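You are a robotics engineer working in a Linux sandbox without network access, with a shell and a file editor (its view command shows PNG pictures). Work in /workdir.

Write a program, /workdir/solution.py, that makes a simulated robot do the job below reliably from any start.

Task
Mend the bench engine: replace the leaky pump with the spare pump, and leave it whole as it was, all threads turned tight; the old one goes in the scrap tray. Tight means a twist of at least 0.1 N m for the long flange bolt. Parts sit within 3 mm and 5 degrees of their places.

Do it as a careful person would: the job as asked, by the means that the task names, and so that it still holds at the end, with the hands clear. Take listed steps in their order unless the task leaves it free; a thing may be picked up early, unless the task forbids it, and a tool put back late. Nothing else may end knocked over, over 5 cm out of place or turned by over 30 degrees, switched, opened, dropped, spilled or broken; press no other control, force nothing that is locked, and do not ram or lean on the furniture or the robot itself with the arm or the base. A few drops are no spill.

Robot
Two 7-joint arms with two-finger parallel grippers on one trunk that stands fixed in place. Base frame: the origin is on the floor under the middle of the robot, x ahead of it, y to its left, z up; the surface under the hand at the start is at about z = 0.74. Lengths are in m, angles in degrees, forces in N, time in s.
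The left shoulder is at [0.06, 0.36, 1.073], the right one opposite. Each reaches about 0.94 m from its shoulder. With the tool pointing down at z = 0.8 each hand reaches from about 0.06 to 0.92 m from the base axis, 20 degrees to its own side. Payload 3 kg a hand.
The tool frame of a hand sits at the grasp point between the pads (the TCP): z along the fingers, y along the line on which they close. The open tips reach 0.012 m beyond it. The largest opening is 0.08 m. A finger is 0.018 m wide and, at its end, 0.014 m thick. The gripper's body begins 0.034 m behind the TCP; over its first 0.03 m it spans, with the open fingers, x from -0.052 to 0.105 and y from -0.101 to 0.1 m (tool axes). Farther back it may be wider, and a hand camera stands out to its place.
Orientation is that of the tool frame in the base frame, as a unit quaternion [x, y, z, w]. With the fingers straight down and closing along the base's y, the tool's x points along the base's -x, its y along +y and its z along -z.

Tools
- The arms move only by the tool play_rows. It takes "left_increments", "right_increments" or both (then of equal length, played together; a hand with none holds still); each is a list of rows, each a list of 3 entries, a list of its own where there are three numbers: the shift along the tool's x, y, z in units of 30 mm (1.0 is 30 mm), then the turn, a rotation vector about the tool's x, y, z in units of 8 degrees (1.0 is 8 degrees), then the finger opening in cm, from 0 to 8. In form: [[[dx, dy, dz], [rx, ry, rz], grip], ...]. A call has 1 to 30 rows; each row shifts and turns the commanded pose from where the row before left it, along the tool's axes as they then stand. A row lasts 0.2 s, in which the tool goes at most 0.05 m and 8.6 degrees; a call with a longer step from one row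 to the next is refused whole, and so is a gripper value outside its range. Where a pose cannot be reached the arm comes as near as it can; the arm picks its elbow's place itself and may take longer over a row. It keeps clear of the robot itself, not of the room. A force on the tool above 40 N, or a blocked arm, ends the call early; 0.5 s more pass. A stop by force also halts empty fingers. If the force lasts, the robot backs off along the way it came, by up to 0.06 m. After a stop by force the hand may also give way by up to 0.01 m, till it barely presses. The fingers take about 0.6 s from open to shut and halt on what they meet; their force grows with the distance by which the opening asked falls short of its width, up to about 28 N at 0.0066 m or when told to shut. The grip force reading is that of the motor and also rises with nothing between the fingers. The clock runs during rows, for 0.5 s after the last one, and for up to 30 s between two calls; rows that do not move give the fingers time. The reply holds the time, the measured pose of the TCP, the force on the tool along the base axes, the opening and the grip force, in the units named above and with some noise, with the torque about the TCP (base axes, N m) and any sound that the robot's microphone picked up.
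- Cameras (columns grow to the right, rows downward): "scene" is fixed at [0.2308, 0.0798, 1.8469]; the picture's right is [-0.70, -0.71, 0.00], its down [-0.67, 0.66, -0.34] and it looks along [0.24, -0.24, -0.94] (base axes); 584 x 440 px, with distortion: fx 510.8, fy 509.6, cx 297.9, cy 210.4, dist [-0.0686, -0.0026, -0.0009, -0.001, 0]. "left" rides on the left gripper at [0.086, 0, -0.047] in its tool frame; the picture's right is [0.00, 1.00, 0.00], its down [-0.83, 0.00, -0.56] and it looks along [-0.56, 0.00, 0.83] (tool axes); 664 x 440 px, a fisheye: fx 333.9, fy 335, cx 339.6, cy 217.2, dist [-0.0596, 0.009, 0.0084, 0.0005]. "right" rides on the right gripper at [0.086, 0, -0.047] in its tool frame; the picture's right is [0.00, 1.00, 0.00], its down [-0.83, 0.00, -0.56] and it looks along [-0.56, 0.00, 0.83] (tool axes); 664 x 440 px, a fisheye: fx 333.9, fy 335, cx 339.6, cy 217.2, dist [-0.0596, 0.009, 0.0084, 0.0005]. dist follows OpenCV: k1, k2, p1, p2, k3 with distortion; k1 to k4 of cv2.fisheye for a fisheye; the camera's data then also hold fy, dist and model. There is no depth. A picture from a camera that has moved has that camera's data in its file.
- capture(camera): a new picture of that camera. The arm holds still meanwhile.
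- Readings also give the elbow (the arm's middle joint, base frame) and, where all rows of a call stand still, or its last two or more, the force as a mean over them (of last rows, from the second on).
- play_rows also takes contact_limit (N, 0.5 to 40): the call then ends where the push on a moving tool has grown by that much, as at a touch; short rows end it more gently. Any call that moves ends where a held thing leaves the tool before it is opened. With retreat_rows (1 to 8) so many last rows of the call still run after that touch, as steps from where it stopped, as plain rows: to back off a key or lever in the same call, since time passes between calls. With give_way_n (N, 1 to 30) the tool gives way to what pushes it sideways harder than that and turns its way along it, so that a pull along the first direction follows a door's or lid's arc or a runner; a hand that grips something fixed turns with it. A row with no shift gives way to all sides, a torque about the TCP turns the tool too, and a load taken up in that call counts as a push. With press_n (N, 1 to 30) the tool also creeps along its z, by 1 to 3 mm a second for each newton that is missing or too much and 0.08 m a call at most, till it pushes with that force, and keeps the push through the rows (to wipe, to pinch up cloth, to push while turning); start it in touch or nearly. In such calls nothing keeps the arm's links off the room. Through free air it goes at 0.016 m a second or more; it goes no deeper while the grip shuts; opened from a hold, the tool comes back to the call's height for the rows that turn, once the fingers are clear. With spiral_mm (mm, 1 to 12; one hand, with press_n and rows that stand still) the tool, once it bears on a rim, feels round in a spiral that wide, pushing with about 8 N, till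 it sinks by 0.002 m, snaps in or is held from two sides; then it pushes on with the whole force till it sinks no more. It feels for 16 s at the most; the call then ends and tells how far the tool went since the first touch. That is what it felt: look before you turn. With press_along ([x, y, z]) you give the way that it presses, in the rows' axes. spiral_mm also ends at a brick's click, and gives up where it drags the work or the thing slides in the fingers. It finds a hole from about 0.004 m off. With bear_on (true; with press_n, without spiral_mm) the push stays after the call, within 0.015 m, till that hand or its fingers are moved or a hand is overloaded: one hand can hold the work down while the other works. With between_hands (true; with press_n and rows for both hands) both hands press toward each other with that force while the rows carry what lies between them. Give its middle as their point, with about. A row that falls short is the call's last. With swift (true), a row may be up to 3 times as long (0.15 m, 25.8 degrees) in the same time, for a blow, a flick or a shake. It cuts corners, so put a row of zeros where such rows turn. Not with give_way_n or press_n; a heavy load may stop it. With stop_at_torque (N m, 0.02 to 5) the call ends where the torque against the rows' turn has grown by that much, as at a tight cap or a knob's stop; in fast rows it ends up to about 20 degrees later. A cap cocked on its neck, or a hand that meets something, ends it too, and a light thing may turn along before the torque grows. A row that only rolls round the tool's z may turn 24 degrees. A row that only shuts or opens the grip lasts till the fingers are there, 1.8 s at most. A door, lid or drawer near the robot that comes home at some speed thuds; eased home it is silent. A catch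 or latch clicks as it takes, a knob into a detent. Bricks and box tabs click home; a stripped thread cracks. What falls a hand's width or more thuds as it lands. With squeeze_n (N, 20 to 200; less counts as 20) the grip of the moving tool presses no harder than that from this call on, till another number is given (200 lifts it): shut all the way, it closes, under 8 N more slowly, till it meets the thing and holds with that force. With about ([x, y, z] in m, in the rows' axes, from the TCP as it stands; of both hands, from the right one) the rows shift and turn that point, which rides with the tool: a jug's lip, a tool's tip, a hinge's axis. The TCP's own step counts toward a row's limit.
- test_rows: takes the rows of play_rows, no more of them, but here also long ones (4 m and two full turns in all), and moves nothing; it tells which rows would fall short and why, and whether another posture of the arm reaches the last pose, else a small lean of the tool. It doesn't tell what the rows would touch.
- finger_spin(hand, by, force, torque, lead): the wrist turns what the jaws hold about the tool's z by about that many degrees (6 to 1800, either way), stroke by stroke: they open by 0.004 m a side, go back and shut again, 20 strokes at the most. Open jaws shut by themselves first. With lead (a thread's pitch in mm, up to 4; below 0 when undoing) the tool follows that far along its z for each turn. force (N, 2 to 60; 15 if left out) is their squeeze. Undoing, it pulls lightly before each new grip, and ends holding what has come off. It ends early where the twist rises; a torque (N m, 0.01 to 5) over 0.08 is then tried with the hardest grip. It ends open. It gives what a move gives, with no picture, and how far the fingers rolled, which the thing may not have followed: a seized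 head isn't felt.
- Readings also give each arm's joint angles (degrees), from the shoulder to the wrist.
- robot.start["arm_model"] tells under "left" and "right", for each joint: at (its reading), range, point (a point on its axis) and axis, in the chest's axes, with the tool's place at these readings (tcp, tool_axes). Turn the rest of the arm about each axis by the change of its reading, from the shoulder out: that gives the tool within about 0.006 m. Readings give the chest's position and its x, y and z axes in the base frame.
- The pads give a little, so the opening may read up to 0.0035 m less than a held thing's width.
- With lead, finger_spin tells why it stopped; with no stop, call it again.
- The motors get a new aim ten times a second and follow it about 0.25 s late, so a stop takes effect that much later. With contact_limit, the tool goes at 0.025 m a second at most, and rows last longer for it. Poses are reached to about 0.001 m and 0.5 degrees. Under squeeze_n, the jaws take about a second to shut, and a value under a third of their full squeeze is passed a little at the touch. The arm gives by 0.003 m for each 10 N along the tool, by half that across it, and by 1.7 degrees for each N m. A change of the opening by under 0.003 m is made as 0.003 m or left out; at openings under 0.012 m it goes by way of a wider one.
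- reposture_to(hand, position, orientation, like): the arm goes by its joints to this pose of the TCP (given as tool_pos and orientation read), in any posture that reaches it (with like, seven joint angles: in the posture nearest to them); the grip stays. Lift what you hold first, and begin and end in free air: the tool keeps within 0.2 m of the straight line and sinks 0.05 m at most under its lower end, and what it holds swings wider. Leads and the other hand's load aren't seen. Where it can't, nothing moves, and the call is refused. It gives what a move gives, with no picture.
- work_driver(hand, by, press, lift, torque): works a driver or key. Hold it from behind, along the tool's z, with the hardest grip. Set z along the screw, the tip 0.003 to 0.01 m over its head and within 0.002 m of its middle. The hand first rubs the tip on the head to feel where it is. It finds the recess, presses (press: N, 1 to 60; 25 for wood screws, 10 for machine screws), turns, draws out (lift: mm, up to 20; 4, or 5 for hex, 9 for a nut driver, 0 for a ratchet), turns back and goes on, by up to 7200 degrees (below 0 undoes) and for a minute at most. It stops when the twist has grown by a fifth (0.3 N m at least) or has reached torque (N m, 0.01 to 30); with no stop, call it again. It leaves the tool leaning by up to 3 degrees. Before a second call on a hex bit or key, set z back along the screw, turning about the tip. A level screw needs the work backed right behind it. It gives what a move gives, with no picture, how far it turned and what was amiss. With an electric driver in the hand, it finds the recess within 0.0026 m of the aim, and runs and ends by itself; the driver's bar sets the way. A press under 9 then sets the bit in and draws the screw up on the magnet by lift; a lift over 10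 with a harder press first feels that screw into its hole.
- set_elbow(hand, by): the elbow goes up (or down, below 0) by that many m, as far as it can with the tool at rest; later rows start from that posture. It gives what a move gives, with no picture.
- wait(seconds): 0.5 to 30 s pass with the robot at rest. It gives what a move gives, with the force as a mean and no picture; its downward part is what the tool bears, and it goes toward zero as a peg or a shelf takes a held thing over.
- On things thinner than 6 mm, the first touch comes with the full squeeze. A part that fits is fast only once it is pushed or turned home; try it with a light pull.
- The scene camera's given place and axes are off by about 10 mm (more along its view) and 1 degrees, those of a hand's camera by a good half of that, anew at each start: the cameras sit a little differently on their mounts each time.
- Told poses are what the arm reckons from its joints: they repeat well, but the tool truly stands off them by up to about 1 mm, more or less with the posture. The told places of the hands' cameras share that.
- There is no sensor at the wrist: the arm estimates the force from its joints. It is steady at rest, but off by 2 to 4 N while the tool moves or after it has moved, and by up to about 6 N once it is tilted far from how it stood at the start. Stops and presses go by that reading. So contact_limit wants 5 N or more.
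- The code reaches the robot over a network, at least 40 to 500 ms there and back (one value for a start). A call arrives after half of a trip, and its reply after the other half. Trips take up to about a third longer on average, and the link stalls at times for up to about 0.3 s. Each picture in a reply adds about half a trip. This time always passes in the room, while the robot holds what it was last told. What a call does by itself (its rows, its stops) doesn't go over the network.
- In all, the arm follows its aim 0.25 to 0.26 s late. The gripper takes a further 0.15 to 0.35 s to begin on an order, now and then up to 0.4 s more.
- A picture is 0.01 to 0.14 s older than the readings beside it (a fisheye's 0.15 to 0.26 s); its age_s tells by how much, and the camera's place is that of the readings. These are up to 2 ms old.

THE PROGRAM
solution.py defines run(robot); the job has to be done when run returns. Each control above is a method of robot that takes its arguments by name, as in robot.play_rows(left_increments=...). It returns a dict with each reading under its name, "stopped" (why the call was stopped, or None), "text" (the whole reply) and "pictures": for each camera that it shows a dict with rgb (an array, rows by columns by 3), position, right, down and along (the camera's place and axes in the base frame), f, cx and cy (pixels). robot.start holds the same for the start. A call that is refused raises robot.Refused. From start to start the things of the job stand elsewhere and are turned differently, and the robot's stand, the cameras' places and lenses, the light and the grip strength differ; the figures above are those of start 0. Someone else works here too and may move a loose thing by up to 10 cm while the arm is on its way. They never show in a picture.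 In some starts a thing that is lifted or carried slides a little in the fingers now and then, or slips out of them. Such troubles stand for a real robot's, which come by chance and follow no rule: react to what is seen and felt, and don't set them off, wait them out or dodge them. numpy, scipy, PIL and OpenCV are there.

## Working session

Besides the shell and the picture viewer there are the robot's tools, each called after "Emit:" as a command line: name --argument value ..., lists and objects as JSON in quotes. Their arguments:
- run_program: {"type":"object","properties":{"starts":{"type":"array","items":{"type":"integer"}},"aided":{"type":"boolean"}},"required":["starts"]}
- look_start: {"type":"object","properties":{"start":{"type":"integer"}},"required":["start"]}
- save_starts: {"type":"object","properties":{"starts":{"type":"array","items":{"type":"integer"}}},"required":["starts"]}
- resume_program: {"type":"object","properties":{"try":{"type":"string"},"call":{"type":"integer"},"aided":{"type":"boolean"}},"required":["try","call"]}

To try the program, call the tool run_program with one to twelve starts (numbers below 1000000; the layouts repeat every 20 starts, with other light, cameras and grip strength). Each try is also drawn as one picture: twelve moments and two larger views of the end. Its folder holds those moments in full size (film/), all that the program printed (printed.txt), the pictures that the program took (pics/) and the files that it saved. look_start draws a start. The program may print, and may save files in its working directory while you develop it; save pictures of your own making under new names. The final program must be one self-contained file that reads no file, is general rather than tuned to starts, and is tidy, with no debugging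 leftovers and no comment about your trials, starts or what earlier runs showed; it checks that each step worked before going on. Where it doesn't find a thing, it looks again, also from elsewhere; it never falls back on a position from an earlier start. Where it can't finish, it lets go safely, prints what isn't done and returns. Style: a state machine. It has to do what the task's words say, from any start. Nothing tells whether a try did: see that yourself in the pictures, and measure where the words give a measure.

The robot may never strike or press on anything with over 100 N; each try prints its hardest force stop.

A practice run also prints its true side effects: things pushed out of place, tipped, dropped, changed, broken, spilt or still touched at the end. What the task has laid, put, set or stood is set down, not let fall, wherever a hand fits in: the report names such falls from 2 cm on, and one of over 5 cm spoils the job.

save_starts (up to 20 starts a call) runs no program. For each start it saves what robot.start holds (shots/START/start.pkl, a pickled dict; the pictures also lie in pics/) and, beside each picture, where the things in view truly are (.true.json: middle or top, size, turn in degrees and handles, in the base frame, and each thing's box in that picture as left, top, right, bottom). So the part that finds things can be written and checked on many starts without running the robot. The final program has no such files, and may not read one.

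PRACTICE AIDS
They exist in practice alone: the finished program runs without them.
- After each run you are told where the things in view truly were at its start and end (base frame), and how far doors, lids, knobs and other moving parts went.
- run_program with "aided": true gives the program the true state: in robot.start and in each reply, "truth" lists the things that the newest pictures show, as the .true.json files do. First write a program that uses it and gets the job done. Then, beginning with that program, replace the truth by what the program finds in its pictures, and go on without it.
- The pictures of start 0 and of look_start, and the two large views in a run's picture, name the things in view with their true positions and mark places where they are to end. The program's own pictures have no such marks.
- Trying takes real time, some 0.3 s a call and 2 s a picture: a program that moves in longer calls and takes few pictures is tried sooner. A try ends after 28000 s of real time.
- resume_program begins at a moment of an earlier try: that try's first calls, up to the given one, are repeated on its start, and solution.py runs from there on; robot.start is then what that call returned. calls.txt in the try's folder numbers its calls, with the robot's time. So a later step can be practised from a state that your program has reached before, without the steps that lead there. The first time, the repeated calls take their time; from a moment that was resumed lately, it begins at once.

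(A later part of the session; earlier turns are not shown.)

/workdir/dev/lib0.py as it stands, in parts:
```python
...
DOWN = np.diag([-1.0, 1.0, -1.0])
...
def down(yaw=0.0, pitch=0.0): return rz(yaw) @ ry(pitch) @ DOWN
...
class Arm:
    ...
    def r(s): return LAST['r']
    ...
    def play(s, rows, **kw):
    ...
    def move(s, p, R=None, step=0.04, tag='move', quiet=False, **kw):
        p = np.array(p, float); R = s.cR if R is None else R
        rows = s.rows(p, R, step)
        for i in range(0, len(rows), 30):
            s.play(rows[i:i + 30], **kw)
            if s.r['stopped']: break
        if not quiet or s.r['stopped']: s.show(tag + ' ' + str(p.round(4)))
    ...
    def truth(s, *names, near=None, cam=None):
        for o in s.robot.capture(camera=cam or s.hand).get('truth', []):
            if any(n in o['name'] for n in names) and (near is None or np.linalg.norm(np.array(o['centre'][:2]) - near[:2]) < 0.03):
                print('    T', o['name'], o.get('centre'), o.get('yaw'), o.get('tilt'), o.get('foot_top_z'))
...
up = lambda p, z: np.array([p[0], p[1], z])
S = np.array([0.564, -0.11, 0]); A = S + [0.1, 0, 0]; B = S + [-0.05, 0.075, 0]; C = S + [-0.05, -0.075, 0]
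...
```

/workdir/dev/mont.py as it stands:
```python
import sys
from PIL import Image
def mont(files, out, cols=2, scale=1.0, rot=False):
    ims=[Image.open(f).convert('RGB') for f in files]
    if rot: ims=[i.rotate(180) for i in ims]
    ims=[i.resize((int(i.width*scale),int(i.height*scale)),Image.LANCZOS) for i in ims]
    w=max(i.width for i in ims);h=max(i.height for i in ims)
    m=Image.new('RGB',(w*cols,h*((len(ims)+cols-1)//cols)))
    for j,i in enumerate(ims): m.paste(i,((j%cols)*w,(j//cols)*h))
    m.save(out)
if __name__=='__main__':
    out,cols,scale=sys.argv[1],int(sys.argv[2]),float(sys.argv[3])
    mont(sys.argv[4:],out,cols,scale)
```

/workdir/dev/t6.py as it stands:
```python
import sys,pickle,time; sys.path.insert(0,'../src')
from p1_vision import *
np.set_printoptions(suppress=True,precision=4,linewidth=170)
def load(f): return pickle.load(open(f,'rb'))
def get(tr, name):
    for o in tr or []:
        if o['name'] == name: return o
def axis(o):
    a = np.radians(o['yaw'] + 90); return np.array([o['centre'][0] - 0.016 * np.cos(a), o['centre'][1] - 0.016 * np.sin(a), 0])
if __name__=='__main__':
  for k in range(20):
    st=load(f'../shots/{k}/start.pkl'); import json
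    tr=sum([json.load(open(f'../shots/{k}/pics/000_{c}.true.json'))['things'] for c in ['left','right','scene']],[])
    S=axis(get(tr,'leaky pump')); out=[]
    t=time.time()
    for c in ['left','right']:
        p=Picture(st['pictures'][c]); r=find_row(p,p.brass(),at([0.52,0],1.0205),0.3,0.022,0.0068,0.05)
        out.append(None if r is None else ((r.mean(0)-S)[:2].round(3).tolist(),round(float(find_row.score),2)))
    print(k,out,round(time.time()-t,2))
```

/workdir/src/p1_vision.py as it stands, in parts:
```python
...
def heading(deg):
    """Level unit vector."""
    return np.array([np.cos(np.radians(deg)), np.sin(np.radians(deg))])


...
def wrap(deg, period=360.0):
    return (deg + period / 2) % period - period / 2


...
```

```bash
cd /workdir/dev; for f in e6 e7 e9 e10 e11; do echo "## $f"; cat $f.py; done | cut -c1-200 | head -150
```

```text
## e6
def run(robot):
    R = Arm(robot, 'right'); L = Arm(robot, 'left')
    R.grip = 2.15
    R.move(up(A, 0.995), quiet=True); R.move(up(A, 0.987), step=0.002, contact_limit=6); 
    for i in range(13):
        R.strokes(60, 0)
    R.show(); R.truth('bolt', near=A)
    R.move(up(A, 1.06), quiet=True)
    R.grip = 2.8
    R.move(up(B, 1.06), down(90), quiet=True)
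    R.move(up(B, 0.995), quiet=True); R.move(up(B, 0.965), step=0.002, contact_limit=6, tag='B depth'); R.shot('d0')
    R.move(up(B, 1.06), down(90), quiet=True)
    R.move(up(C, 1.06), down(90), quiet=True)
    R.move(up(C, 0.995), quiet=True); R.move(up(C, 0.966), step=0.002, contact_limit=6, tag='C depth'); R.shot('d1')
    R.jaws(0); R.wait(); R.shot('d2')
    R.move(R.cp + [0, 0, 0.015], step=0.002, contact_limit=10); R.wait(); R.truth('bolt', 'spacer', near=C); R.shot('d3')
    R.move(up(C, 1.03), step=0.01, contact_limit=10); R.truth('bolt', 'spacer', near=C); R.shot('d4')
    R.move(up(H[2], 1.03)); R.move(up(H[2], 0.875), down(90)); R.truth('bolt', 'spacer', near=H[2]); R.shot('d5')
    R.move(up(H[2], 0.833), step=0.002, contact_limit=6); R.wait(); R.truth('bolt', 'spacer', near=H[2]); R.shot('d6')
## e7
def run(robot):
    R = Arm(robot, 'right'); L = Arm(robot, 'left')
    R.jaws(2.8); R.move(up(H[2], 1.05), quiet=True); R.truth('bolt', 'spacer', near=H[2])
    for P, yaw, h in ((B, 90, H[1]), (A, 90, H[0])):
        R.move(up(P, 1.05), down(yaw), quiet=True)
        R.move(up(P, 0.995), quiet=True); R.move(up(P, 0.9705), step=0.004, contact_limit=6, tag='depth')
        R.jaws(0)
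        R.move(up(P, 1.0), step=0.004, contact_limit=10); R.move(up(P, 1.095), quiet=True); R.truth('bolt', 'spacer', near=P)
        R.move(up(h, 1.095), quiet=True); R.move(up(h, 0.875), down(90), quiet=True)
        R.move(up(h, 0.833), step=0.004, contact_limit=6); R.truth('bolt', 'spacer', near=h)
        R.jaws(2.8); R.move(up(h, 1.05), quiet=True); R.truth('bolt', 'spacer', near=h)
    R.move([0.5, -0.4, 1.12], down(0), quiet=True)
    L.grip = 6.0
    L.move(up(S, 1.1), down(0), quiet=True); L.shot('f0')
    L.move(up(S, 1.03), quiet=True); L.move(up(S, 1.003), step=0.004, contact_limit=6); L.wait(); L.jaws(0); L.wait(); L.shot('f1')
    L.move(up(S, 1.02), step=0.003); L.wait(); L.truth('leaky')
    L.move(up(S, 1.06), step=0.006); L.wait(); L.truth('leaky'); L.shot('f2')
    T = np.array([0.605 - 0.016, 0.175, 0])
    L.move(up(T, 1.06), step=0.02); L.move(up(T, 0.87), step=0.02); L.wait(); L.truth('leaky'); L.shot('f3')
    L.move(up(T, 0.845), step=0.002, contact_limit=8); L.wait(); L.truth('leaky')
    L.jaws(6); L.move(up(T, 1.1), quiet=True); L.move([0.45, 0.4, 1.2], quiet=True)
    R.move([0.62, -0.11, 1.07], down(0, 15), quiet=True); R.shot('f4')
    R.move([0.58, -0.2, 0.99], down(90, -10), quiet=True); R.shot('f5')
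    R.move([0.60, -0.11, 1.0], down(0, 0), quiet=True); R.shot('f6')
    R.move([0.6, -0.455, 1.0], down(0, 0))
## e9
def run(robot):
    R = Arm(robot, 'right'); L = Arm(robot, 'left')
    R.grip = 2.8
    R.move(R.pos + [0, 0, 0.03], quiet=True)
    h, P = H[2], C
    R.move(up(h, 1.08), down(90), quiet=True); R.move(up(h, 0.87), quiet=True)
    R.move(up(h, 0.8395), step=0.004, contact_limit=6); R.jaws(0)
    R.move(up(h, 0.88), step=0.01, quiet=True);  R.move(up(h, 1.03), quiet=True); R.move(up(P, 1.03), down(90)); R.move(up(P, 1.002)); R.truth('bolt', 'spacer', near=P); R.shot('h0')
    R.move(up(P, 0.968), step=0.002, contact_limit=6); R.truth('bolt', 'spacer', near=P); R.shot('h1')
    R.jaws(2.8); R.truth('bolt', 'spacer', near=P)
    R.move(up(P, 0.9915), down(90), quiet=True); R.move(up(P, 0.9915), down(120), quiet=True); R.jaws(2.15)
    for i in range(14):
        R.strokes(-60, 0, stop_at_torque=0.25) if i > 9 else R.strokes(-60, 0)
        R.show('in'); R.truth('bolt', near=P)
        if R.r['stopped']: break
        if i == 3: R.move(up(P, 0.987), down(120), quiet=True)
    R.shot('h2')
## e10
def run(robot):
    R = Arm(robot, 'right'); L = Arm(robot, 'left')
    P = C
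    R.grip = 2.2
    R.roll(60); R.wait(); R.jaws(0); R.wait()
    for i in range(6):
        R.play([[Z, [0, 0, 4 / 8], 0]] + [[Z, Z, 0]] * 2); R.show('creep')
    R.truth('bolt', near=P)
    R.jaws(2.2); R.move(up(P, 0.987), down(125))
    R.spin(60, lead=1.25, torque=0.2, force=30); R.truth('bolt', near=P)
    R.move(up(P, 0.987), down(125))
    R.strokes(-60, 0, k=2); R.show('over'); R.truth('bolt', near=P)
    R.jaws(0); R.wait(); R.move(R.cp + [0, 0, 0.004], step=0.001); R.wait(); R.truth('bolt', 'spare')
## e11
def place(R, h, P, off):
    R.grip = 2.8
    R.move(up(h, 1.08), down(90), quiet=True); R.move(up(h, 0.87), quiet=True)
    R.move(up(h, 0.8395), step=0.004, contact_limit=6, quiet=True); R.jaws(0)
    R.move(up(h, 0.88), step=0.01, quiet=True);  R.move(up(h, 1.09), quiet=True); R.move(up(P + off, 1.09), down(90), quiet=True); R.move(up(P + off, 1.002), quiet=True); R.truth('bolt', 'spacer', nea
    R.move(up(P + off, 0.968), step=0.002, contact_limit=6); R.truth('bolt', 'spacer', near=P)
def run(robot):
    R = Arm(robot, 'right'); L = Arm(robot, 'left')
    R.grip = 6.4
    R.move(R.pos + [0, 0, 0.03], quiet=True)
    R.move(up(S, 1.08), down(180), quiet=True); R.move(up(S, 1.003), step=0.01, quiet=True); R.jaws(0)
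    R.move(up(S, 1.006), down(181.0)); R.wait(); R.move(up(S, 1.002), down(181.0)); R.jaws(6.4); R.move(up(S, 1.09), quiet=True)
    Rr = down(180, 20); R.move(up(A, 1.11) - Rr @ [0.086, 0, -0.047], Rr, quiet=True); R.wait(quiet=True); R.shot('i0'); R.truth('spare')
    R.move(R.pos + [0, 0, 0.04], quiet=True)
    P = S + rz(1.0) @ (C - S)
    for k, off in enumerate(([0.002, 0, 0], [0, 0.002, 0], [0, 0, 0])):
        if k == 0: place(R, H[2], P, np.array(off))
        else:
            R.move(up(P, 1.002), quiet=True, step=0.01); R.move(up(P + off, 1.002), quiet=True); R.move(up(P + off, 0.968), step=0.002, contact_limit=6); R.truth('bolt', 'spacer', near=P)
        R.shot(f'i{k+1}')
    R.jaws(2.8); R.truth('bolt', 'spacer', 'spare', near=P)
    R.move(up(P, 0.9915), down(90), quiet=True); R.move(up(P, 0.9915), down(120), quiet=True); R.jaws(2.15)
    for i in range(3):
        R.strokes(-60, 0); R.show('in'); R.truth('bolt', near=P)
    R.truth('spare', 'spacer')
```

```bash
cd /workdir/runs; cut -c1-230 011_start0/printed.txt | head -70; echo; cut -c1-230 013_start0/printed.txt | head -60
```

```text
[734|102] move [ 0.48   -0.28    0.8395] p[ 0.4807 -0.281   0.8407] e[ 0.1  0.2 90.3] F[ 0.2  2.2 -0.2] Mz -0.16 w 0.0281 g 0.0 q7 -27.8 
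[736|104] jaws p[ 0.4804 -0.2808  0.8398] e[ 0.1  0.2 90.3] F[ 1.   1.4 -0.3] Mz -0.11 w 0.0175 g 28.4 q7 -27.8 
[740|110] move [ 0.514 -0.185  1.03 ] p[ 0.5145 -0.1844  1.0295] e[ 0.1  0.2 90.3] F[ 0.5  0.3 -2.4] Mz 0.01 w 0.0175 g 28.1 q7 -24.2 
[742|112] move [ 0.514 -0.185  1.002] p[ 0.5145 -0.1848  1.0019] e[ 0.1  0.2 90.3] F[ 1.3  1.5 -1.6] Mz -0.09 w 0.0175 g 27.9 q7 -23.7 
    T spacer [0.514, -0.184, 0.977] -90.0 1 [0.954, 1.0]
    T long flange bolt [0.514, -0.184, 0.97] -60.0 1 [0.93, 1.01]
[747|123] move [ 0.514 -0.185  0.968] p[ 0.5143 -0.1853  0.9713] e[ 0.1  0.2 90.3] F[-1.4  0.2 -0.3] Mz 0.0 w 0.0175 g 28.1 q7 -23.0 ["stopped in row 18 (right hand): the force on the tool changed by as much as was asked; the comm
    T spacer [0.514, -0.184, 0.946] -90.0 1 [0.923, 0.968]
    T long flange bolt [0.514, -0.185, 0.946] -59.0 0 [0.906, 0.986]
[749|129] jaws p[ 0.5143 -0.1853  0.9713] e[ 0.1  0.2 90.3] F[-1.3  0.2 -0.4] Mz -0.01 w 0.0283 g 0.1 q7 -23.0 
    T spacer [0.514, -0.184, 0.945] -90.0 0 [0.923, 0.968]
    T long flange bolt [0.514, -0.185, 0.946] -59.0 0 [0.906, 0.986]
[754|133] jaws p[ 0.5144 -0.1849  0.9912] e[ -0.4  -0.1 120. ] F[ 0.1 -0.4  1. ] Mz -0.01 w 0.0214 g 0.0 q7 -52.4 
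[763|145] in p[ 0.5142 -0.1847  0.9913] e[ -0.4   0.  120.2] F[ 1.1  1.5 -1.1] Mz -0.14 w 0.0219 g 0.0 q7 -52.2 
    T long flange bolt [0.514, -0.185, 0.945] 119.0 0 [0.906, 0.985]
[772|158] in p[ 0.5142 -0.1852  0.9917] e[ -0.1  -0.2 120.2] F[ 1.1  2.2 -0.6] Mz -0.12 w 0.0219 g 0.1 q7 -52.2 
    T long flange bolt [0.514, -0.185, 0.945] -61.0 0 [0.905, 0.984]
[780|172] in p[ 0.5149 -0.1847  0.9914] e[  0.   -0.3 120.4] F[ 0.4  0.5 -1. ] Mz -0.09 w 0.0219 g 0.1 q7 -52.5 
    T long flange bolt [0.514, -0.185, 0.944] 120.0 0 [0.904, 0.984]
[789|186] in p[ 0.5143 -0.1847  0.9915] e[ -0.1  -0.2 120.2] F[-0.2  2.   0.5] Mz -0.08 w 0.0219 g 0.1 q7 -52.0 
    T long flange bolt [0.514, -0.185, 0.943] -61.0 0 [0.904, 0.983]
[800|202] in p[ 0.5135 -0.1845  0.9868] e[ -0.   -0.2 120.1] F[ 2.4 -0.3 -0.8] Mz -0.07 w 0.0223 g 0.1 q7 -51.9 
    T long flange bolt [0.514, -0.185, 0.943] 119.0 0 [0.903, 0.982]
[809|217] in p[ 0.5132 -0.1851  0.987 ] e[  0.2  -0.1 119.9] F[-0.1  0.6 -0.1] Mz -0.08 w 0.0223 g 0.0 q7 -51.6 
    T long flange bolt [0.514, -0.185, 0.942] -60.0 0 [0.902, 0.982]
[818|231] in p[ 0.5135 -0.1852  0.9871] e[  0.2  -0.3 119.9] F[ 1.2  1.4 -0.2] Mz 0.06 w 0.0223 g 0.0 q7 -51.6 
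    T long flange bolt [0.514, -0.185, 0.941] 119.0 0 [0.901, 0.981]
[827|246] in p[ 0.5139 -0.1854  0.9872] e[  0.1  -0.2 119.7] F[ 0.   1.  -0.5] Mz -0.06 w 0.0219 g 0.0 q7 -51.5 
    T long flange bolt [0.514, -0.185, 0.94] -61.0 0 [0.901, 0.98]
[836|262] in p[ 0.514  -0.1855  0.987 ] e[  0.1  -0.4 120. ] F[ 0.8  0.3 -0.9] Mz -0.09 w 0.0219 g 0.0 q7 -51.6 
    T long flange bolt [0.514, -0.185, 0.94] 120.0 0 [0.9, 0.979]
[846|278] in p[ 0.5139 -0.1853  0.9873] e[  0.   -0.3 120.3] F[0.5 1.4 0.3] Mz -0.06 w 0.0219 g 0.0 q7 -51.8 
    T long flange bolt [0.514, -0.185, 0.939] -61.0 0 [0.899, 0.979]
[851|287] in p[ 0.5141 -0.1843  0.9867] e[ 0.1 -0.1 65.1] F[0.5 1.2 0.2] Mz -0.05 w 0.0219 g 0.0 q7 1.8 ['stopped in row 13 (right hand): the torque grew by the amount asked; the commanded pose is now the measured one']
    T long flange bolt [0.514, -0.185, 0.939] -168.0 0 [0.899, 0.978]

[732|10] jaws p[ 0.5649 -0.11    1.0029] e[   0.1    0.1 -179.9] F[-1.8  0.9 -0.4] Mz 0.06 w 0.0439 g 27.7 q7 -109.9 
[733|14] move [ 0.564 -0.11   1.006] p[ 0.5649 -0.11    1.0029] e[   0.1    0.1 -179.9] F[-2.3  2.2 -9.2] Mz -0.2 w 0.0439 g 28.3 q7 -109.9 
[734|19] wait p[ 0.5649 -0.1101  1.003 ] e[   0.     0.  -179.4] F[ -2.4   0.4 -10. ] Mz -0.1 w 0.0439 g 28.1 q7 -110.4 
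[735|23] move [ 0.564 -0.11   1.002] p[ 0.565 -0.11   1.003] e[   0.     0.  -178.9] F[-2.1  0.7 -6.2] Mz -0.45 w 0.0439 g 28.0 q7 -110.9 
[737|29] jaws p[ 0.5651 -0.11    1.0031] e[   0.     0.  -178.9] F[-1.3  0.1 -1.1] Mz -0.01 w 0.0639 g 0.0 q7 -111.0 
    T spare pump [0.58, -0.11, 0.963] -89.0 0 [0.907, 1.019]
[752|43] jaws p[ 0.4796 -0.2808  0.8397] e[ 0.1  0.2 90. ] F[ 0.7  2.2 -0.1] Mz 0.03 w 0.0173 g 27.9 q7 -27.4 
    T spacer [0.517, -0.184, 0.977] -90.0 0 [0.954, 0.999]
    T long flange bolt [0.517, -0.185, 0.97] -60.0 0 [0.93, 1.01]
[764|66] move [ 0.5173 -0.1859  0.968 ] p[ 0.5148 -0.1857  0.9705] e[ 0.1  0.2 90.1] F[-4.  -0.2  0.5] Mz -0.01 w 0.0175 g 27.8 q7 -22.6 ["stopped in row 18 (right hand): the force on the tool changed by as much as was asked; the 
    T spacer [0.515, -0.185, 0.946] -90.0 0 [0.923, 0.968]
    T long flange bolt [0.514, -0.185, 0.946] -62.0 0 [0.906, 0.986]
[771|82] move [ 0.5153 -0.1839  0.968 ] p[ 0.5149 -0.1847  0.9832] e[ 0.2  0.3 90. ] F[-2.5 -2.5  0.1] Mz -0.1 w 0.0168 g 28.3 q7 -22.7 ["stopped in row 12 (right hand): the force on the tool changed by as much as was asked; the c
    T spacer [0.515, -0.184, 0.953] -94.0 0 [0.93, 0.975]
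    T long flange bolt [0.514, -0.185, 0.946] -76.0 0 [0.906, 0.986]
[773|89] move [ 0.5153 -0.1859  1.002 ] p[ 0.5146 -0.1852  0.9903] e[ 0.5  0.2 90.2] F[ 0.4  0.4 -1.1] Mz -0.02 w 0.0122 g 28.1 q7 -23.1 ['stopped in row 2 (right hand): the force on the tool passed its limit at 40 N (the readings
[774|91] move [ 0.5153 -0.1859  1.002 ] p[ 0.5155 -0.1858  1.0027] e[ 0.5  0.2 90.2] F[ 0.4  1.  -1.3] Mz -0.14 w 0.0 g 21.9 q7 -23.6 ['stopped in row 1 (right hand): the held thing left the tool; the commanded pose is now the mea
[776|93] move [ 0.5153 -0.1859  0.968 ] p[ 0.5153 -0.1856  0.998 ] e[ 0.5  0.2 90.2] F[ 0.9 -0.1  1. ] Mz -0.11 w 0.0 g 21.9 q7 -23.6 ["stopped in row 5 (right hand): the force on the tool changed by as much as was asked; the comm
    T spacer [0.515, -0.185, 0.945] -117.0 0 [0.923, 0.968]
    T long flange bolt [0.515, -0.185, 0.946] -90.0 0 [0.906, 0.986]
[778|99] jaws p[ 0.5153 -0.1856  0.998 ] e[ 0.5  0.2 90.2] F[0.7 0.2 0.7] Mz -0.11 w 0.0281 g 0.2 q7 -23.6 
    T spacer [0.515, -0.185, 0.945] -117.0 0 [0.923, 0.968]
    T long flange bolt [0.515, -0.185, 0.946] -90.0 0 [0.906, 0.986]
[783|103] jaws p[ 0.5158 -0.1863  0.9919] e[  0.    0.2 119.9] F[0.8 0.5 1.5] Mz -0.13 w 0.0221 g 0.0 q7 -52.2 
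[792|116] in p[ 0.5158 -0.1857  0.992 ] e[ -0.1  -0.1 120.3] F[-0.4  1.4 -1. ] Mz -0.07 w 0.0216 g 0.0 q7 -52.5 
    T long flange bolt [0.515, -0.185, 0.945] 90.0 0 [0.906, 0.985]
[801|129] in p[ 0.5157 -0.1859  0.9919] e[  0.1  -0.1 120.3] F[ 0.7  0.6 -0.4] Mz -0.01 w 0.0216 g 0.0 q7 -52.5 
    T long flange bolt [0.515, -0.185, 0.945] -91.0 0 [0.905, 0.984]
[810|141] in p[ 0.5158 -0.1862  0.9917] e[  0.1  -0.1 120. ] F[-0.7  1.6 -2.1] Mz 0.02 w 0.0216 g 0.0 q7 -52.2 
    T long flange bolt [0.515, -0.185, 0.944] 86.0 0 [0.904, 0.984]
    T spare pump [0.58, -0.109, 0.963] -89.0 0 [0.907, 1.019]
    T spacer [0.479, -0.325, 0.814] -90.0 0 [0.792, 0.837]
    T spacer [0.515, -0.185, 0.945] -117.0 0 [0.923, 0.968]
    T spacer [0.69, 0.175, 0.794] -90.0 0 [0.772, 0.817]
```

```bash
cd /workdir/runs; cut -c1-330 012_start0/printed.txt | head -40; echo; cut -c1-200 007_start0/printed.txt | head -40; cat 007_start0/solution.py | tail -25
```

```text
[854|218] wait p[ 0.5141 -0.1843  0.9873] e[  0.   -0.3 125.1] F[ 0.6  2.  -0.1] Mz 0.0 w 0.0219 g 0.1 q7 -56.5 
[856|220] jaws p[ 0.5138 -0.1845  0.9873] e[  0.1  -0.2 125.2] F[-1.3  1.2  0.1] Mz 0.06 w 0.0122 g 27.5 q7 -56.6 
[857|223] wait p[ 0.5138 -0.1845  0.9873] e[  0.   -0.3 125.2] F[-1.7  1.2  0.2] Mz 0.07 w 0.0122 g 28.2 q7 -56.7 
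[858|226] creep p[ 0.5139 -0.1843  0.9873] e[  0.   -0.3 121.4] F[ 0.3  1.5 -0.2] Mz -0.02 w 0.0124 g 28.1 q7 -52.9 
[860|229] creep p[ 0.5138 -0.1842  0.9873] e[  0.   -0.3 117.5] F[-2.   0.9 -1.7] Mz -0.14 w 0.0129 g 28.0 q7 -49.1 
[861|232] creep p[ 0.5139 -0.1841  0.9873] e[  0.   -0.3 113.3] F[-0.1  2.  -0.3] Mz -0.05 w 0.0131 g 28.2 q7 -45.1 
[863|236] creep p[ 0.514  -0.1842  0.9873] e[ -0.1  -0.3 109.4] F[ 2.3  0.1 -0.2] Mz -0.07 w 0.0131 g 27.7 q7 -41.1 
[864|239] creep p[ 0.5139 -0.1839  0.9873] e[  0.   -0.3 105.1] F[ 1.6  2.2 -0.7] Mz 0.02 w 0.0133 g 27.8 q7 -37.0 
[866|242] creep p[ 0.5139 -0.1842  0.9873] e[  0.   -0.4 101. ] F[-1.8  1.7 -1.2] Mz -0.08 w 0.0133 g 27.8 q7 -33.2 
    T long flange bolt [0.514, -0.185, 0.939] -169.0 0 [0.899, 0.978]
[868|248] jaws p[ 0.5139 -0.1842  0.9873] e[  0.   -0.4 101. ] F[ 0.5  0.2 -1.2] Mz -0.12 w 0.0223 g 0.1 q7 -33.2 
[870|249] move [ 0.514 -0.185  0.987] p[ 0.5141 -0.1846  0.9873] e[ -0.2  -0.1 125. ] F[0.1 1.  0.2] Mz 0.0 w 0.0223 g 0.1 q7 -56.5 
[877|262] spin 60 {'lead': 1.25, 'torque': 0.2, 'force': 30} real 13.0 p[ 0.514  -0.1846  0.9872] e[ 0.1  0.1 64.8] F[ 0.5  2.4 -2.8] Mz 0.01 w 0.0209 g 0.0 q7 -6.2 ['fingers rolled: 60.0', 'strokes: 1']
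    T long flange bolt [0.514, -0.185, 0.939] -170.0 0 [0.899, 0.978]
[880|266] move [ 0.514 -0.185  0.987] p[ 0.5138 -0.1846  0.9876] e[ -0.2  -0.1 125.1] F[-0.3  0.2  0.4] Mz -0.05 w 0.0209 g 0.1 q7 -62.3 
[886|273] over p[ 0.5136 -0.1848  0.987 ] e[ -0.2  -0.2 125.4] F[-0.3 -0.2 -0.3] Mz -0.01 w 0.0214 g 0.1 q7 -62.2 
    T long flange bolt [0.514, -0.185, 0.939] -170.0 0 [0.899, 0.978]
[888|276] jaws p[ 0.5139 -0.1845  0.987 ] e[ -0.1  -0.1 125.1] F[ 0.7  0.  -0.3] Mz 0.09 w 0.0122 g 28.3 q7 -62.0 
[889|280] wait p[ 0.5138 -0.1845  0.987 ] e[ -0.2  -0.1 125.1] F[ 1.   0.  -0.5] Mz 0.09 w 0.0122 g 27.8 q7 -62.0 
[891|284] move [ 0.514 -0.185  0.991] p[ 0.5139 -0.1845  0.9871] e[  0.   -0.3 125.1] F[ -0.2   0.3 -10. ] Mz 0.12 w 0.0122 g 28.0 q7 -62.1 
[892|288] wait p[ 0.5139 -0.1845  0.9871] e[ -0.   -0.2 125.2] F[ -0.8  -0.2 -10.6] Mz 0.13 w 0.0122 g 27.6 q7 -62.1 
    T spare pump [0.58, -0.11, 0.963] -90.0 0 [0.907, 1.019]
    T long flange bolt [0.479, -0.325, 0.808] -126.0 0 [0.768, 0.847]
    T long flange bolt [0.514, -0.185, 0.939] -170.0 0 [0.899, 0.978]
    T long flange bolt [0.481, -0.369, 0.792] 128.0 0 [0.752, 0.831]

[8] move [ 0.514 -0.185  0.987] p[ 0.5137 -0.1853  0.9872] e[ 0.  0. 60.] F[0.7 0.1 0.8] Mz -0.05 w 0.0219 g 0.1 q7 -39.3 
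[16] stroke p[ 0.514  -0.1851  0.9872] e[ 0.1  0.1 59.7] F[ 0.2  1.1 -0.2] Mz 0.03 w 0.0216 g 0.0 q7 -39.1 
    T long flange bolt [0.514, -0.185, 0.939] 91.0 0 [0.9, 0.979]
[26] stroke p[ 0.5139 -0.1848  0.9872] e[ 0.2 -0.1 59.7] F[2.  0.6 0.7] Mz -0.02 w 0.0216 g 0.1 q7 -39.3 
    T long flange bolt [0.514, -0.185, 0.94] -88.0 0 [0.9, 0.98]
[69] stroke p[ 0.514  -0.1853  0.9887] e[-0.  -0.3 59.5] F[0.4 1.8 1.8] Mz -0.03 w 0.0216 g 0.0 q7 -39.3 
    T long flange bolt [0.514, -0.185, 0.944] 97.0 0 [0.904, 0.983]
[112] stroke p[ 0.5143 -0.185   0.9936] e[ 0.1 -0.1 59.7] F[-0.4  0.7  0.6] Mz -0.03 w 0.0219 g 0.0 q7 -39.4 
    T long flange bolt [0.514, -0.185, 0.946] -60.0 0 [0.906, 0.986]
[122] stroke p[ 0.5139 -0.1851  0.9941] e[-0.1  0.1 59.6] F[ 0.5  0.3 -1.6] Mz 0.02 w 0.0219 g 0.1 q7 -39.0 
    T long flange bolt [0.514, -0.185, 0.946] 121.0 0 [0.906, 0.986]
[130] stroke p[ 0.5139 -0.1848  0.9951] e[ 0.1  0.1 59.7] F[-0.2  0.8 -1.5] Mz -0.16 w 0.0219 g 0.1 q7 -39.3 
    T long flange bolt [0.514, -0.185, 0.946] -60.0 0 [0.906, 0.986]
real 152.4213309288025
[130]  p[ 0.5139 -0.1848  0.9951] e[ 0.1  0.1 59.7] F[-0.2  0.8 -1.5] Mz -0.16 w 0.0219 g 0.1 q7 -39.3 
    T long flange bolt [0.514, -0.185, 0.946] -60.0 0 [0.906, 0.986]
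[137] move [ 0.514 -0.035  0.987] p[ 0.514  -0.0352  0.9896] e[ 0.1  0.1 60.2] F[ 0.2  2.6 -0.5] Mz 0.13 w 0.0219 g 0.0 q7 -22.7 
real 140.02104711532593
[259]  p[ 0.5136 -0.035   0.998 ] e[ 0.1  0.1 59.5] F[ 2.3  1.8 -0.3] Mz -0.08 w 0.0219 g 0.1 q7 -21.9 
    T long flange bolt [0.514, -0.035, 0.946] -122.0 0 [0.906, 0.986]
[266] move [ 0.664 -0.11   0.987] p[ 0.664  -0.1102  0.9926] e[ -0.   -0.2 120. ] F[ 1.2  0.3 -0.1] Mz -0.11 w 0.0219 g 0.0 q7 -94.3 
real 60.87728571891785
[390]  p[ 0.6642 -0.1102  1.0011] e[  0.1  -0.2 119.7] F[ 0.3  1.2 -0.1] Mz -0.06 w 0.0221 g 0.1 q7 -94.0 
    T long flange bolt [0.664, -0.11, 0.939] -90.0 0 [0.899, 0.978]
                print('    T', o['name'], o.get('centre'), o.get('yaw'), o.get('tilt'), o.get('foot_top_z'))
    def stroke(s, deg, dz, opening=2.3, **kw):
        """deg: turn seen from above (+ = undo)."""
        n = int(np.ceil(abs(deg) / 24))
        s.play([[Z, Z, 0]] + [[[0, 0, -dz / n / 0.03], [0, 0, -deg / n / 8], 0]] * n + [[Z, Z, 0], [Z, Z, opening]] + [[Z, [0, 0, deg / n / 8], opening]] * n, **kw)
    def strokes(s, deg, dz, k=3, opening=2.15, **kw):
        one = [[Z, Z, 0]] + [[[0, 0, -dz / 3 / 0.03], [0, 0, -deg / 3 / 8], 0]] * 3 + [[Z, Z, opening]] + [[Z, [0, 0, deg / 3 / 8], opening]] * 3
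        s.play(one * k, **kw)
up = lambda p, z: np.array([p[0], p[1], z])
S = np.array([0.564, -0.11, 0]); A = S + [0.1, 0, 0]; B = S + [-0.05, 0.075, 0]; C = S + [-0.05, -0.075, 0]
H = [S + [-0.084, -0.26 + 0.045 * i, 0] for i in range(3)]
def run(robot):
    R = Arm(robot, 'right'); L = Arm(robot, 'left')
    L.move([0.45, 0.40, 1.2], down(), quiet=True)
    R.grip = 2.15
    for P, yaw in ((C, 60), (B, 60), (A, 120)):
        R.move(up(P, 1.06), down(yaw), quiet=True)
        R.move(up(P, 0.995), quiet=True); R.move(up(P, 0.987), step=0.002, contact_limit=6); 
        t = time.time()
        for i in range(14):
            R.strokes(60, 0.0002 if i > 4 else 0)
            if R.r['stopped']: R.show(); return
            if P is C and i in (0, 1, 6, 11, 12, 13): R.show('stroke'); R.truth('bolt', near=P)
        print('real', time.time() - t); R.show(); R.truth('bolt', near=P)
        R.move(up(P, 1.06), quiet=True)
```

```bash
cd /workdir/runs; for d in 014_*; do echo $d $(grep -o "g [0-9.]*" $d/printed.txt | sort -k2 -n | tail -1); done; cd ../dev; cat > e14.py <<'EOF'
def get(tr, name):
    for o in tr or []:
        if o['name'] == name: return o
def run(robot):
    R = Arm(robot, 'right'); L = Arm(robot, 'left')
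    o = get(robot.start['truth'], 'leaky pump'); S = np.array([o['centre'][0] - 0.016, o['centre'][1], 0]); C = S + [-0.05, -0.075, 0]
    L.move([0.42, max(0.4, S[1] + 0.40), 1.2], down(), quiet=True)
    R.grip = 2.15
    R.move(up(C, 1.08), down(120), quiet=True); R.move(up(C, 0.987), step=0.01, quiet=True)
    for g in (2.15, 0):
        for n in (3, 12):
            out = []
            for t in ((0.03, 0.06, 0.1, 0.15) if g else (0.1, 0.15, 0.2, 0.3, 0.4, 0.5, 0.7)):
                R.move(up(C, 0.987), down(120), quiet=True)
                R.play([[Z, Z, g]]); gf = R.r['right_grip_force']
                R.play([[Z, [0, 0, 60 / n / 8], g]] * n, stop_at_torque=t)
                e = Rot.from_matrix(R.R @ DOWN.T).as_euler('xyz', degrees=True)[2]
                out.append((t, int(120 - e) if R.r['stopped'] else '-', R.r['right_moment'][2]))
                st = R.r['stopped']
                R.play([[Z, Z, 2.15]])
                if g == 0 and not st: break
            print('grip', gf, 'rows', n, out)
    R.truth('bolt', near=C)
EOF
cat lib0.py e14.py > ../solution.py
```

```text
014_start1 g 22.1
014_start11 g 30.1
014_start13 g 23.2
014_start14 g 41.4
014_start15 g 44.1
014_start17 g 26.3
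014_start2 g 42.4
014_start3 g 42.9
014_start4 g 44.1
014_start5 g 34.1
014_start7 g 27.7
014_start9 g 36.0
```

Emit:
run_program --starts '[1,13,15,0]' --aided true

```text
start 1: the program ran to its end; ended at 100 s after 68 calls; force stops 0; side effects: none; picture: runs/016_start1/film.png
truly, at the start (base frame, m): spare pump middle [0.601, -0.208, 0.808], turned -54.0 degrees; spacer middle [0.464, 0.215, 0.945], turned -90.0 degrees; spacer middle [0.464, 0.065, 0.945], turned -90.0 degrees; spacer middle [0.614, 0.14, 0.945], turned -90.0 degrees; long flange bolt middle [0.464, 0.215, 0.939], turned -90.0 degrees; long flange bolt middle [0.464, 0.065, 0.939], turned -90.0 degrees; long flange bolt middle [0.614, 0.14, 0.939], turned -90.0 degrees; leaky pump middle [0.53, 0.14, 0.963], turned -90.0 degrees; swap scrap top [0.555, 0.425, 0.756], turned -90.0 degrees; bench engine middle [0.56, 0.14, 0.846], turned -90.0 degrees; scrap tray middle [0.555, 0.425, 0.767], turned -90.0 degrees
truly, at the end (base frame, m): spare pump middle [0.601, -0.208, 0.808], turned -54.0 degrees; spacer middle [0.464, 0.215, 0.945], turned -90.0 degrees; spacer middle [0.464, 0.065, 0.945], turned -90.0 degrees; spacer middle [0.614, 0.14, 0.945], turned -90.0 degrees; long flange bolt middle [0.464, 0.215, 0.939], turned -90.0 degrees; long flange bolt middle [0.464, 0.065, 0.939], turned -102.0 degrees; long flange bolt middle [0.614, 0.14, 0.939], turned -90.0 degrees; leaky pump middle [0.53, 0.14, 0.963], turned -90.0 degrees; swap scrap top [0.555, 0.425, 0.756], turned -90.0 degrees; bench engine middle [0.56, 0.14, 0.846], turned -90.0 degrees; engine board middle [0.555, 0.14, 0.766], turned -90.0 degrees; scrap tray middle [0.555, 0.425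, 0.767], turned -90.0 degrees
grip 0.1 rows 3 [(0.03, 60, 0.04), (0.06, 59, 0.01), (0.1, '-', -0.08), (0.15, '-', -0.15)]
grip 0.1 rows 12 [(0.03, 8, -0.12), (0.06, '-', 0.02), (0.1, 13, 0.04), (0.15, '-', -0.08)]
grip 22.0 rows 3 [(0.1, 46, 0.1), (0.15, 46, 0.09), (0.2, 43, -0.08), (0.3, '-', -0.18)]
grip 21.7 rows 12 [(0.1, 0, 0.02), (0.15, 8, -0.09), (0.2, 43, 0.01), (0.3, '-', 0.03)]
    T long flange bolt [0.464, 0.065, 0.939] -102.0 0 [0.899, 0.978]

start 13: the program ran to its end; ended at 137 s after 76 calls; force stops 0; side effects: none; picture: runs/016_start13/film.png
truly, at the start (base frame, m): spare pump middle [0.554, -0.476, 0.808], turned -88.0 degrees; spacer middle [0.364, -0.085, 0.945], turned -90.0 degrees; spacer middle [0.364, -0.235, 0.945], turned -90.0 degrees; spacer middle [0.514, -0.16, 0.945], turned -90.0 degrees; long flange bolt middle [0.364, -0.085, 0.939], turned -90.0 degrees; long flange bolt middle [0.364, -0.235, 0.939], turned -90.0 degrees; long flange bolt middle [0.514, -0.16, 0.939], turned -90.0 degrees; leaky pump middle [0.43, -0.16, 0.963], turned -90.0 degrees; swap scrap top [0.455, 0.125, 0.756], turned -90.0 degrees; bench engine middle [0.46, -0.16, 0.846], turned -90.0 degrees; scrap tray middle [0.455, 0.125, 0.767], turned -90.0 degrees; pump change leaflet middle [0.737, -0.074, 0.873], turned -88.0 degrees; engine board middle [0.455, -0.16, 0.766], turned -90.0 degrees
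truly, at the end (base frame, m): spare pump middle [0.554, -0.476, 0.808], turned -88.0 degrees; spacer middle [0.364, -0.085, 0.945], turned -90.0 degrees; spacer middle [0.364, -0.235, 0.945], turned -90.0 degrees; spacer middle [0.514, -0.16, 0.945], turned -90.0 degrees; long flange bolt middle [0.364, -0.085, 0.939], turned -90.0 degrees; long flange bolt middle [0.364, -0.235, 0.939], turned -102.0 degrees; long flange bolt middle [0.514, -0.16, 0.939], turned -90.0 degrees; leaky pump middle [0.43, -0.16, 0.963], turned -90.0 degrees; swap scrap top [0.455, 0.125, 0.756], turned -90.0 degrees; bench engine middle [0.46, -0.16, 0.846], turned -90.0 degrees; engine board middle [0.455, -0.16, 0.766], turned -90.0 degrees; pump change leaflet middle [0.737, -0.074, 0.873], turned -88.0 degrees; scrap tray middle [0.455, 0.125, 0.767], turned -90.0 degrees
grip 0.0 rows 3 [(0.03, 11, -0.15), (0.06, 23, -0.19), (0.1, 33, -0.14), (0.15, '-', -0.14)]
grip 0.1 rows 12 [(0.03, 5, -0.13), (0.06, 19, -0.19), (0.1, 7, -0.18), (0.15, '-', -0.08)]
grip 23.8 rows 3 [(0.1, 40, -0.23), (0.15, 4, -0.14), (0.2, 12, -0.17), (0.3, '-', -0.07)]
grip 23.0 rows 12 [(0.1, 1, -0.1), (0.15, 16, -0.14), (0.2, 11, -0.12), (0.3, 45, -0.06), (0.4, 44, -0.02), (0.5, '-', 0.0)]
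    T long flange bolt [0.364, -0.235, 0.939] -102.0 0 [0.899, 0.978]

start 15: the program ran to its end; ended at 107 s after 76 calls; force stops 0; side effects: none; picture: runs/016_start15/film.png
truly, at the start (base frame, m): spare pump middle [0.553, -0.325, 0.808], turned -100.0 degrees; spacer middle [0.464, 0.015, 0.945], turned -90.0 degrees; spacer middle [0.464, -0.135, 0.945], turned -90.0 degrees; spacer middle [0.614, -0.06, 0.945], turned -90.0 degrees; long flange bolt middle [0.464, 0.015, 0.939], turned -90.0 degrees; long flange bolt middle [0.464, -0.135, 0.939], turned -90.0 degrees; long flange bolt middle [0.614, -0.06, 0.939], turned -90.0 degrees; leaky pump middle [0.53, -0.06, 0.963], turned -90.0 degrees; swap scrap top [0.555, 0.225, 0.756], turned -90.0 degrees; bench engine middle [0.56, -0.06, 0.846], turned -90.0 degrees; scrap tray middle [0.555, 0.225, 0.767], turned -90.0 degrees
truly, at the end (base frame, m): spare pump middle [0.553, -0.325, 0.808], turned -100.0 degrees; spacer middle [0.464, 0.015, 0.945], turned -90.0 degrees; spacer middle [0.464, -0.135, 0.945], turned -90.0 degrees; spacer middle [0.614, -0.06, 0.945], turned -90.0 degrees; long flange bolt middle [0.464, 0.015, 0.939], turned -90.0 degrees; long flange bolt middle [0.464, -0.135, 0.939], turned -110.0 degrees; long flange bolt middle [0.614, -0.06, 0.939], turned -90.0 degrees; leaky pump middle [0.53, -0.06, 0.963], turned -90.0 degrees; swap scrap top [0.555, 0.225, 0.756], turned -90.0 degrees; bench engine middle [0.56, -0.06, 0.846], turned -90.0 degrees; engine board middle [0.555, -0.06, 0.766], turned -90.0 degrees; scrap tray middle [0.555, 0.225, 0.767], turned -90.0 degrees; pump change leaflet middle [0.881, -0.044, 0.873], turned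 -97.0 degrees
grip 0.1 rows 3 [(0.03, '-', 0.1), (0.06, '-', 0.02), (0.1, '-', -0.08), (0.15, '-', 0.01)]
grip 0.1 rows 12 [(0.03, '-', -0.08), (0.06, 13, 0.08), (0.1, 19, -0.05), (0.15, '-', 0.05)]
grip 43.8 rows 3 [(0.1, 39, -0.06), (0.15, 2, 0.23), (0.2, 45, 0.05), (0.3, 51, 0.03), (0.4, '-', 0.38)]
grip 44.2 rows 12 [(0.1, 0, 0.1), (0.15, 0, 0.19), (0.2, 0, 0.12), (0.3, 54, 0.31), (0.4, '-', 0.24)]
    T long flange bolt [0.464, -0.135, 0.939] -110.0 0 [0.899, 0.978]

start 0: the program ran to its end; ended at 115 s after 68 calls; force stops 0; side effects: none; picture: runs/016_start0/film.png
truly, at the start (base frame, m): spare pump middle [0.586, -0.455, 0.808], turned 171.0 degrees; spacer middle [0.514, -0.035, 0.945], turned -90.0 degrees; spacer middle [0.514, -0.185, 0.945], turned -90.0 degrees; spacer middle [0.664, -0.11, 0.945], turned -90.0 degrees; long flange bolt middle [0.514, -0.035, 0.939], turned -90.0 degrees; long flange bolt middle [0.514, -0.185, 0.939], turned -90.0 degrees; long flange bolt middle [0.664, -0.11, 0.939], turned -90.0 degrees; leaky pump middle [0.58, -0.11, 0.963], turned -90.0 degrees; swap scrap top [0.605, 0.175, 0.756], turned -90.0 degrees; scrap tray middle [0.605, 0.175, 0.767], turned -90.0 degrees; bench engine middle [0.61, -0.11, 0.846], turned -90.0 degrees
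truly, at the end (base frame, m): spare pump middle [0.586, -0.455, 0.808], turned 171.0 degrees; spacer middle [0.514, -0.035, 0.945], turned -90.0 degrees; spacer middle [0.514, -0.185, 0.945], turned -90.0 degrees; spacer middle [0.664, -0.11, 0.945], turned -90.0 degrees; long flange bolt middle [0.514, -0.035, 0.939], turned -90.0 degrees; long flange bolt middle [0.514, -0.185, 0.939], turned -104.0 degrees; long flange bolt middle [0.664, -0.11, 0.939], turned -90.0 degrees; leaky pump middle [0.58, -0.11, 0.963], turned -90.0 degrees; swap scrap top [0.605, 0.175, 0.756], turned -90.0 degrees; bench engine middle [0.61, -0.11, 0.846], turned -90.0 degrees; engine board middle [0.605, -0.11, 0.766], turned -90.0 degrees; pump change leaflet middle [0.886, -0.202, 0.873], turned -91.0 degrees; scrap tray middle [0.605, 0.175, 0.767], turned -90.0 degrees
grip 0.1 rows 3 [(0.03, 38, 0.05), (0.06, '-', -0.04), (0.1, 57, -0.09), (0.15, '-', -0.04)]
grip 0.0 rows 12 [(0.03, 5, 0.04), (0.06, 4, 0.0), (0.1, 34, -0.01), (0.15, '-', -0.06)]
grip 27.8 rows 3 [(0.1, 37, 0.03), (0.15, 45, 0.08), (0.2, 46, 0.1), (0.3, '-', 0.07)]
grip 28.0 rows 12 [(0.1, 0, -0.03), (0.15, 45, 0.06), (0.2, 51, 0.25), (0.3, '-', 0.03)]
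    T long flange bolt [0.514, -0.185, 0.939] -104.0 0 [0.899, 0.978]
```

```bash
cd /workdir/dev; cat > t9.py <<'EOF'
from t6 import *
import json
def dist(pts,P,a):
    d=pts-P; x=d@heading(a); y=d@heading(a+90)
    box=np.hypot(np.maximum(abs(x+0.0425)-0.0425,0),np.maximum(abs(y)-0.04,0))
    return np.minimum(box,np.hypot(x,y)-0.052)
for k in range(20):
    tr=sum([json.load(open(f'../shots/{k}/pics/000_{c}.true.json'))['things'] for c in ['left','right','scene']],[])
    S=axis(get(tr,'leaky pump'))[:2]; sp=get(tr,'spare pump'); P=axis(sp)[:2]; a=sp['yaw']+90
    out=[]; H=[S+[-0.084,-0.26+0.045*i] for i in range(3)]
    for h in H:
        c={}
        for yaw in range(0,181,15):
            pts=np.array([h+s*heading(yaw+90)+t*heading(yaw) for s in np.linspace(-0.04,0.04,17) for t in (-0.011,0.011)])
            c[yaw]=dist(pts,P,a).min()
        b=max(c,key=c.get); out.append((int(c[90]*1000),b,int(c[b]*1000)))
    f=np.array([P+s*heading(a+90)+t*heading(a) for s in np.linspace(-0.052,0.052,17) for t in (-0.011,0.011)])
    print(k,'S',S.round(3),'spare',(P-S).round(3),int(wrap(a)),out,'grasp',int(1000*min(np.linalg.norm(f-h,axis=1).min()-0.009 for h in H)))
EOF
python3 t9.py
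```

```text
0 S [ 0.564 -0.11 ] spare [ 0.025 -0.329] -99 [(36, 165, 59), (44, 165, 74), (71, 135, 95)] grasp 68
1 S [0.514 0.14 ] spare [ 0.074 -0.357] 36 [(94, 135, 116), (124, 135, 149), (160, 135, 181)] grasp 124
2 S [0.514 0.04 ] spare [ 0.007 -0.364] -122 [(53, 135, 73), (77, 135, 101), (109, 135, 133)] grasp 76
3 S [ 0.564 -0.06 ] spare [ 0.041 -0.377] -60 [(49, 120, 67), (88, 120, 106), (127, 120, 145)] grasp 143
4 S [ 0.514 -0.01 ] spare [-0.024 -0.305] -134 [(-12, 150, 11), (29, 120, 44), (60, 120, 76)] grasp 13
5 S [ 0.514 -0.16 ] spare [ 0.021 -0.326] 84 [(33, 150, 61), (67, 135, 89), (106, 120, 124)] grasp 64
6 S [ 0.564 -0.11 ] spare [ 0.045 -0.386] -80 [(52, 150, 78), (90, 135, 108), (133, 120, 147)] grasp 136
7 S [ 0.614 -0.16 ] spare [ 0.028 -0.353] 145 [(57, 135, 82), (94, 135, 113), (134, 120, 151)] grasp 125
8 S [ 0.514 -0.11 ] spare [ 0.022 -0.335] -147 [(40, 150, 66), (75, 135, 97), (115, 120, 133)] grasp 69
9 S [0.464 0.09 ] spare [ 0.085 -0.334] -105 [(91, 150, 120), (112, 150, 134), (127, 150, 156)] grasp 122
10 S [ 0.514 -0.06 ] spare [ 0.029 -0.302] -167 [(27, 165, 56), (53, 135, 78), (89, 135, 110)] grasp 81
11 S [ 0.464 -0.01 ] spare [ 0.041 -0.269] -53 [(16, 30, 42), (2, 165, 32), (36, 135, 58)] grasp 74
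12 S [0.514 0.04 ] spare [-0.01  -0.346] 77 [(30, 135, 50), (72, 120, 87), (116, 120, 126)] grasp 59
13 S [ 0.414 -0.16 ] spare [ 0.124 -0.317] 2 [(82, 165, 111), (97, 150, 126), (127, 135, 152)] grasp 186
14 S [0.464 0.09 ] spare [ 0.023 -0.312] -9 [(0, 165, 17), (33, 120, 42), (78, 105, 83)] grasp 94
15 S [ 0.514 -0.06 ] spare [ 0.023 -0.262] -10 [(0, 165, 6), (0, 165, 16), (27, 135, 37)] grasp 86
16 S [ 0.464 -0.01 ] spare [ 0.058 -0.324] 86 [(62, 150, 91), (89, 135, 114), (123, 135, 146)] grasp 94
17 S [ 0.614 -0.06 ] spare [-0.007 -0.344] 110 [(30, 135, 51), (71, 120, 87), (115, 120, 126)] grasp 85
18 S [ 0.514 -0.06 ] spare [ 0.006 -0.318] -12 [(0, 165, 4), (34, 105, 37), (79, 105, 80)] grasp 80
19 S [ 0.514 -0.01 ] spare [ 0.06  -0.326] -63 [(29, 0, 58), (51, 150, 75), (91, 120, 108)] grasp 112
```

```bash
cd /workdir/runs; python3 ../dev/mont.py /tmp/m1.png 3 0.75 008_start0/{d2,d4,d5,d6}.png 011_start0/{h0,h1}.png 009_start0/{f4,f5,f6}.png
```

```text
(no output)
```

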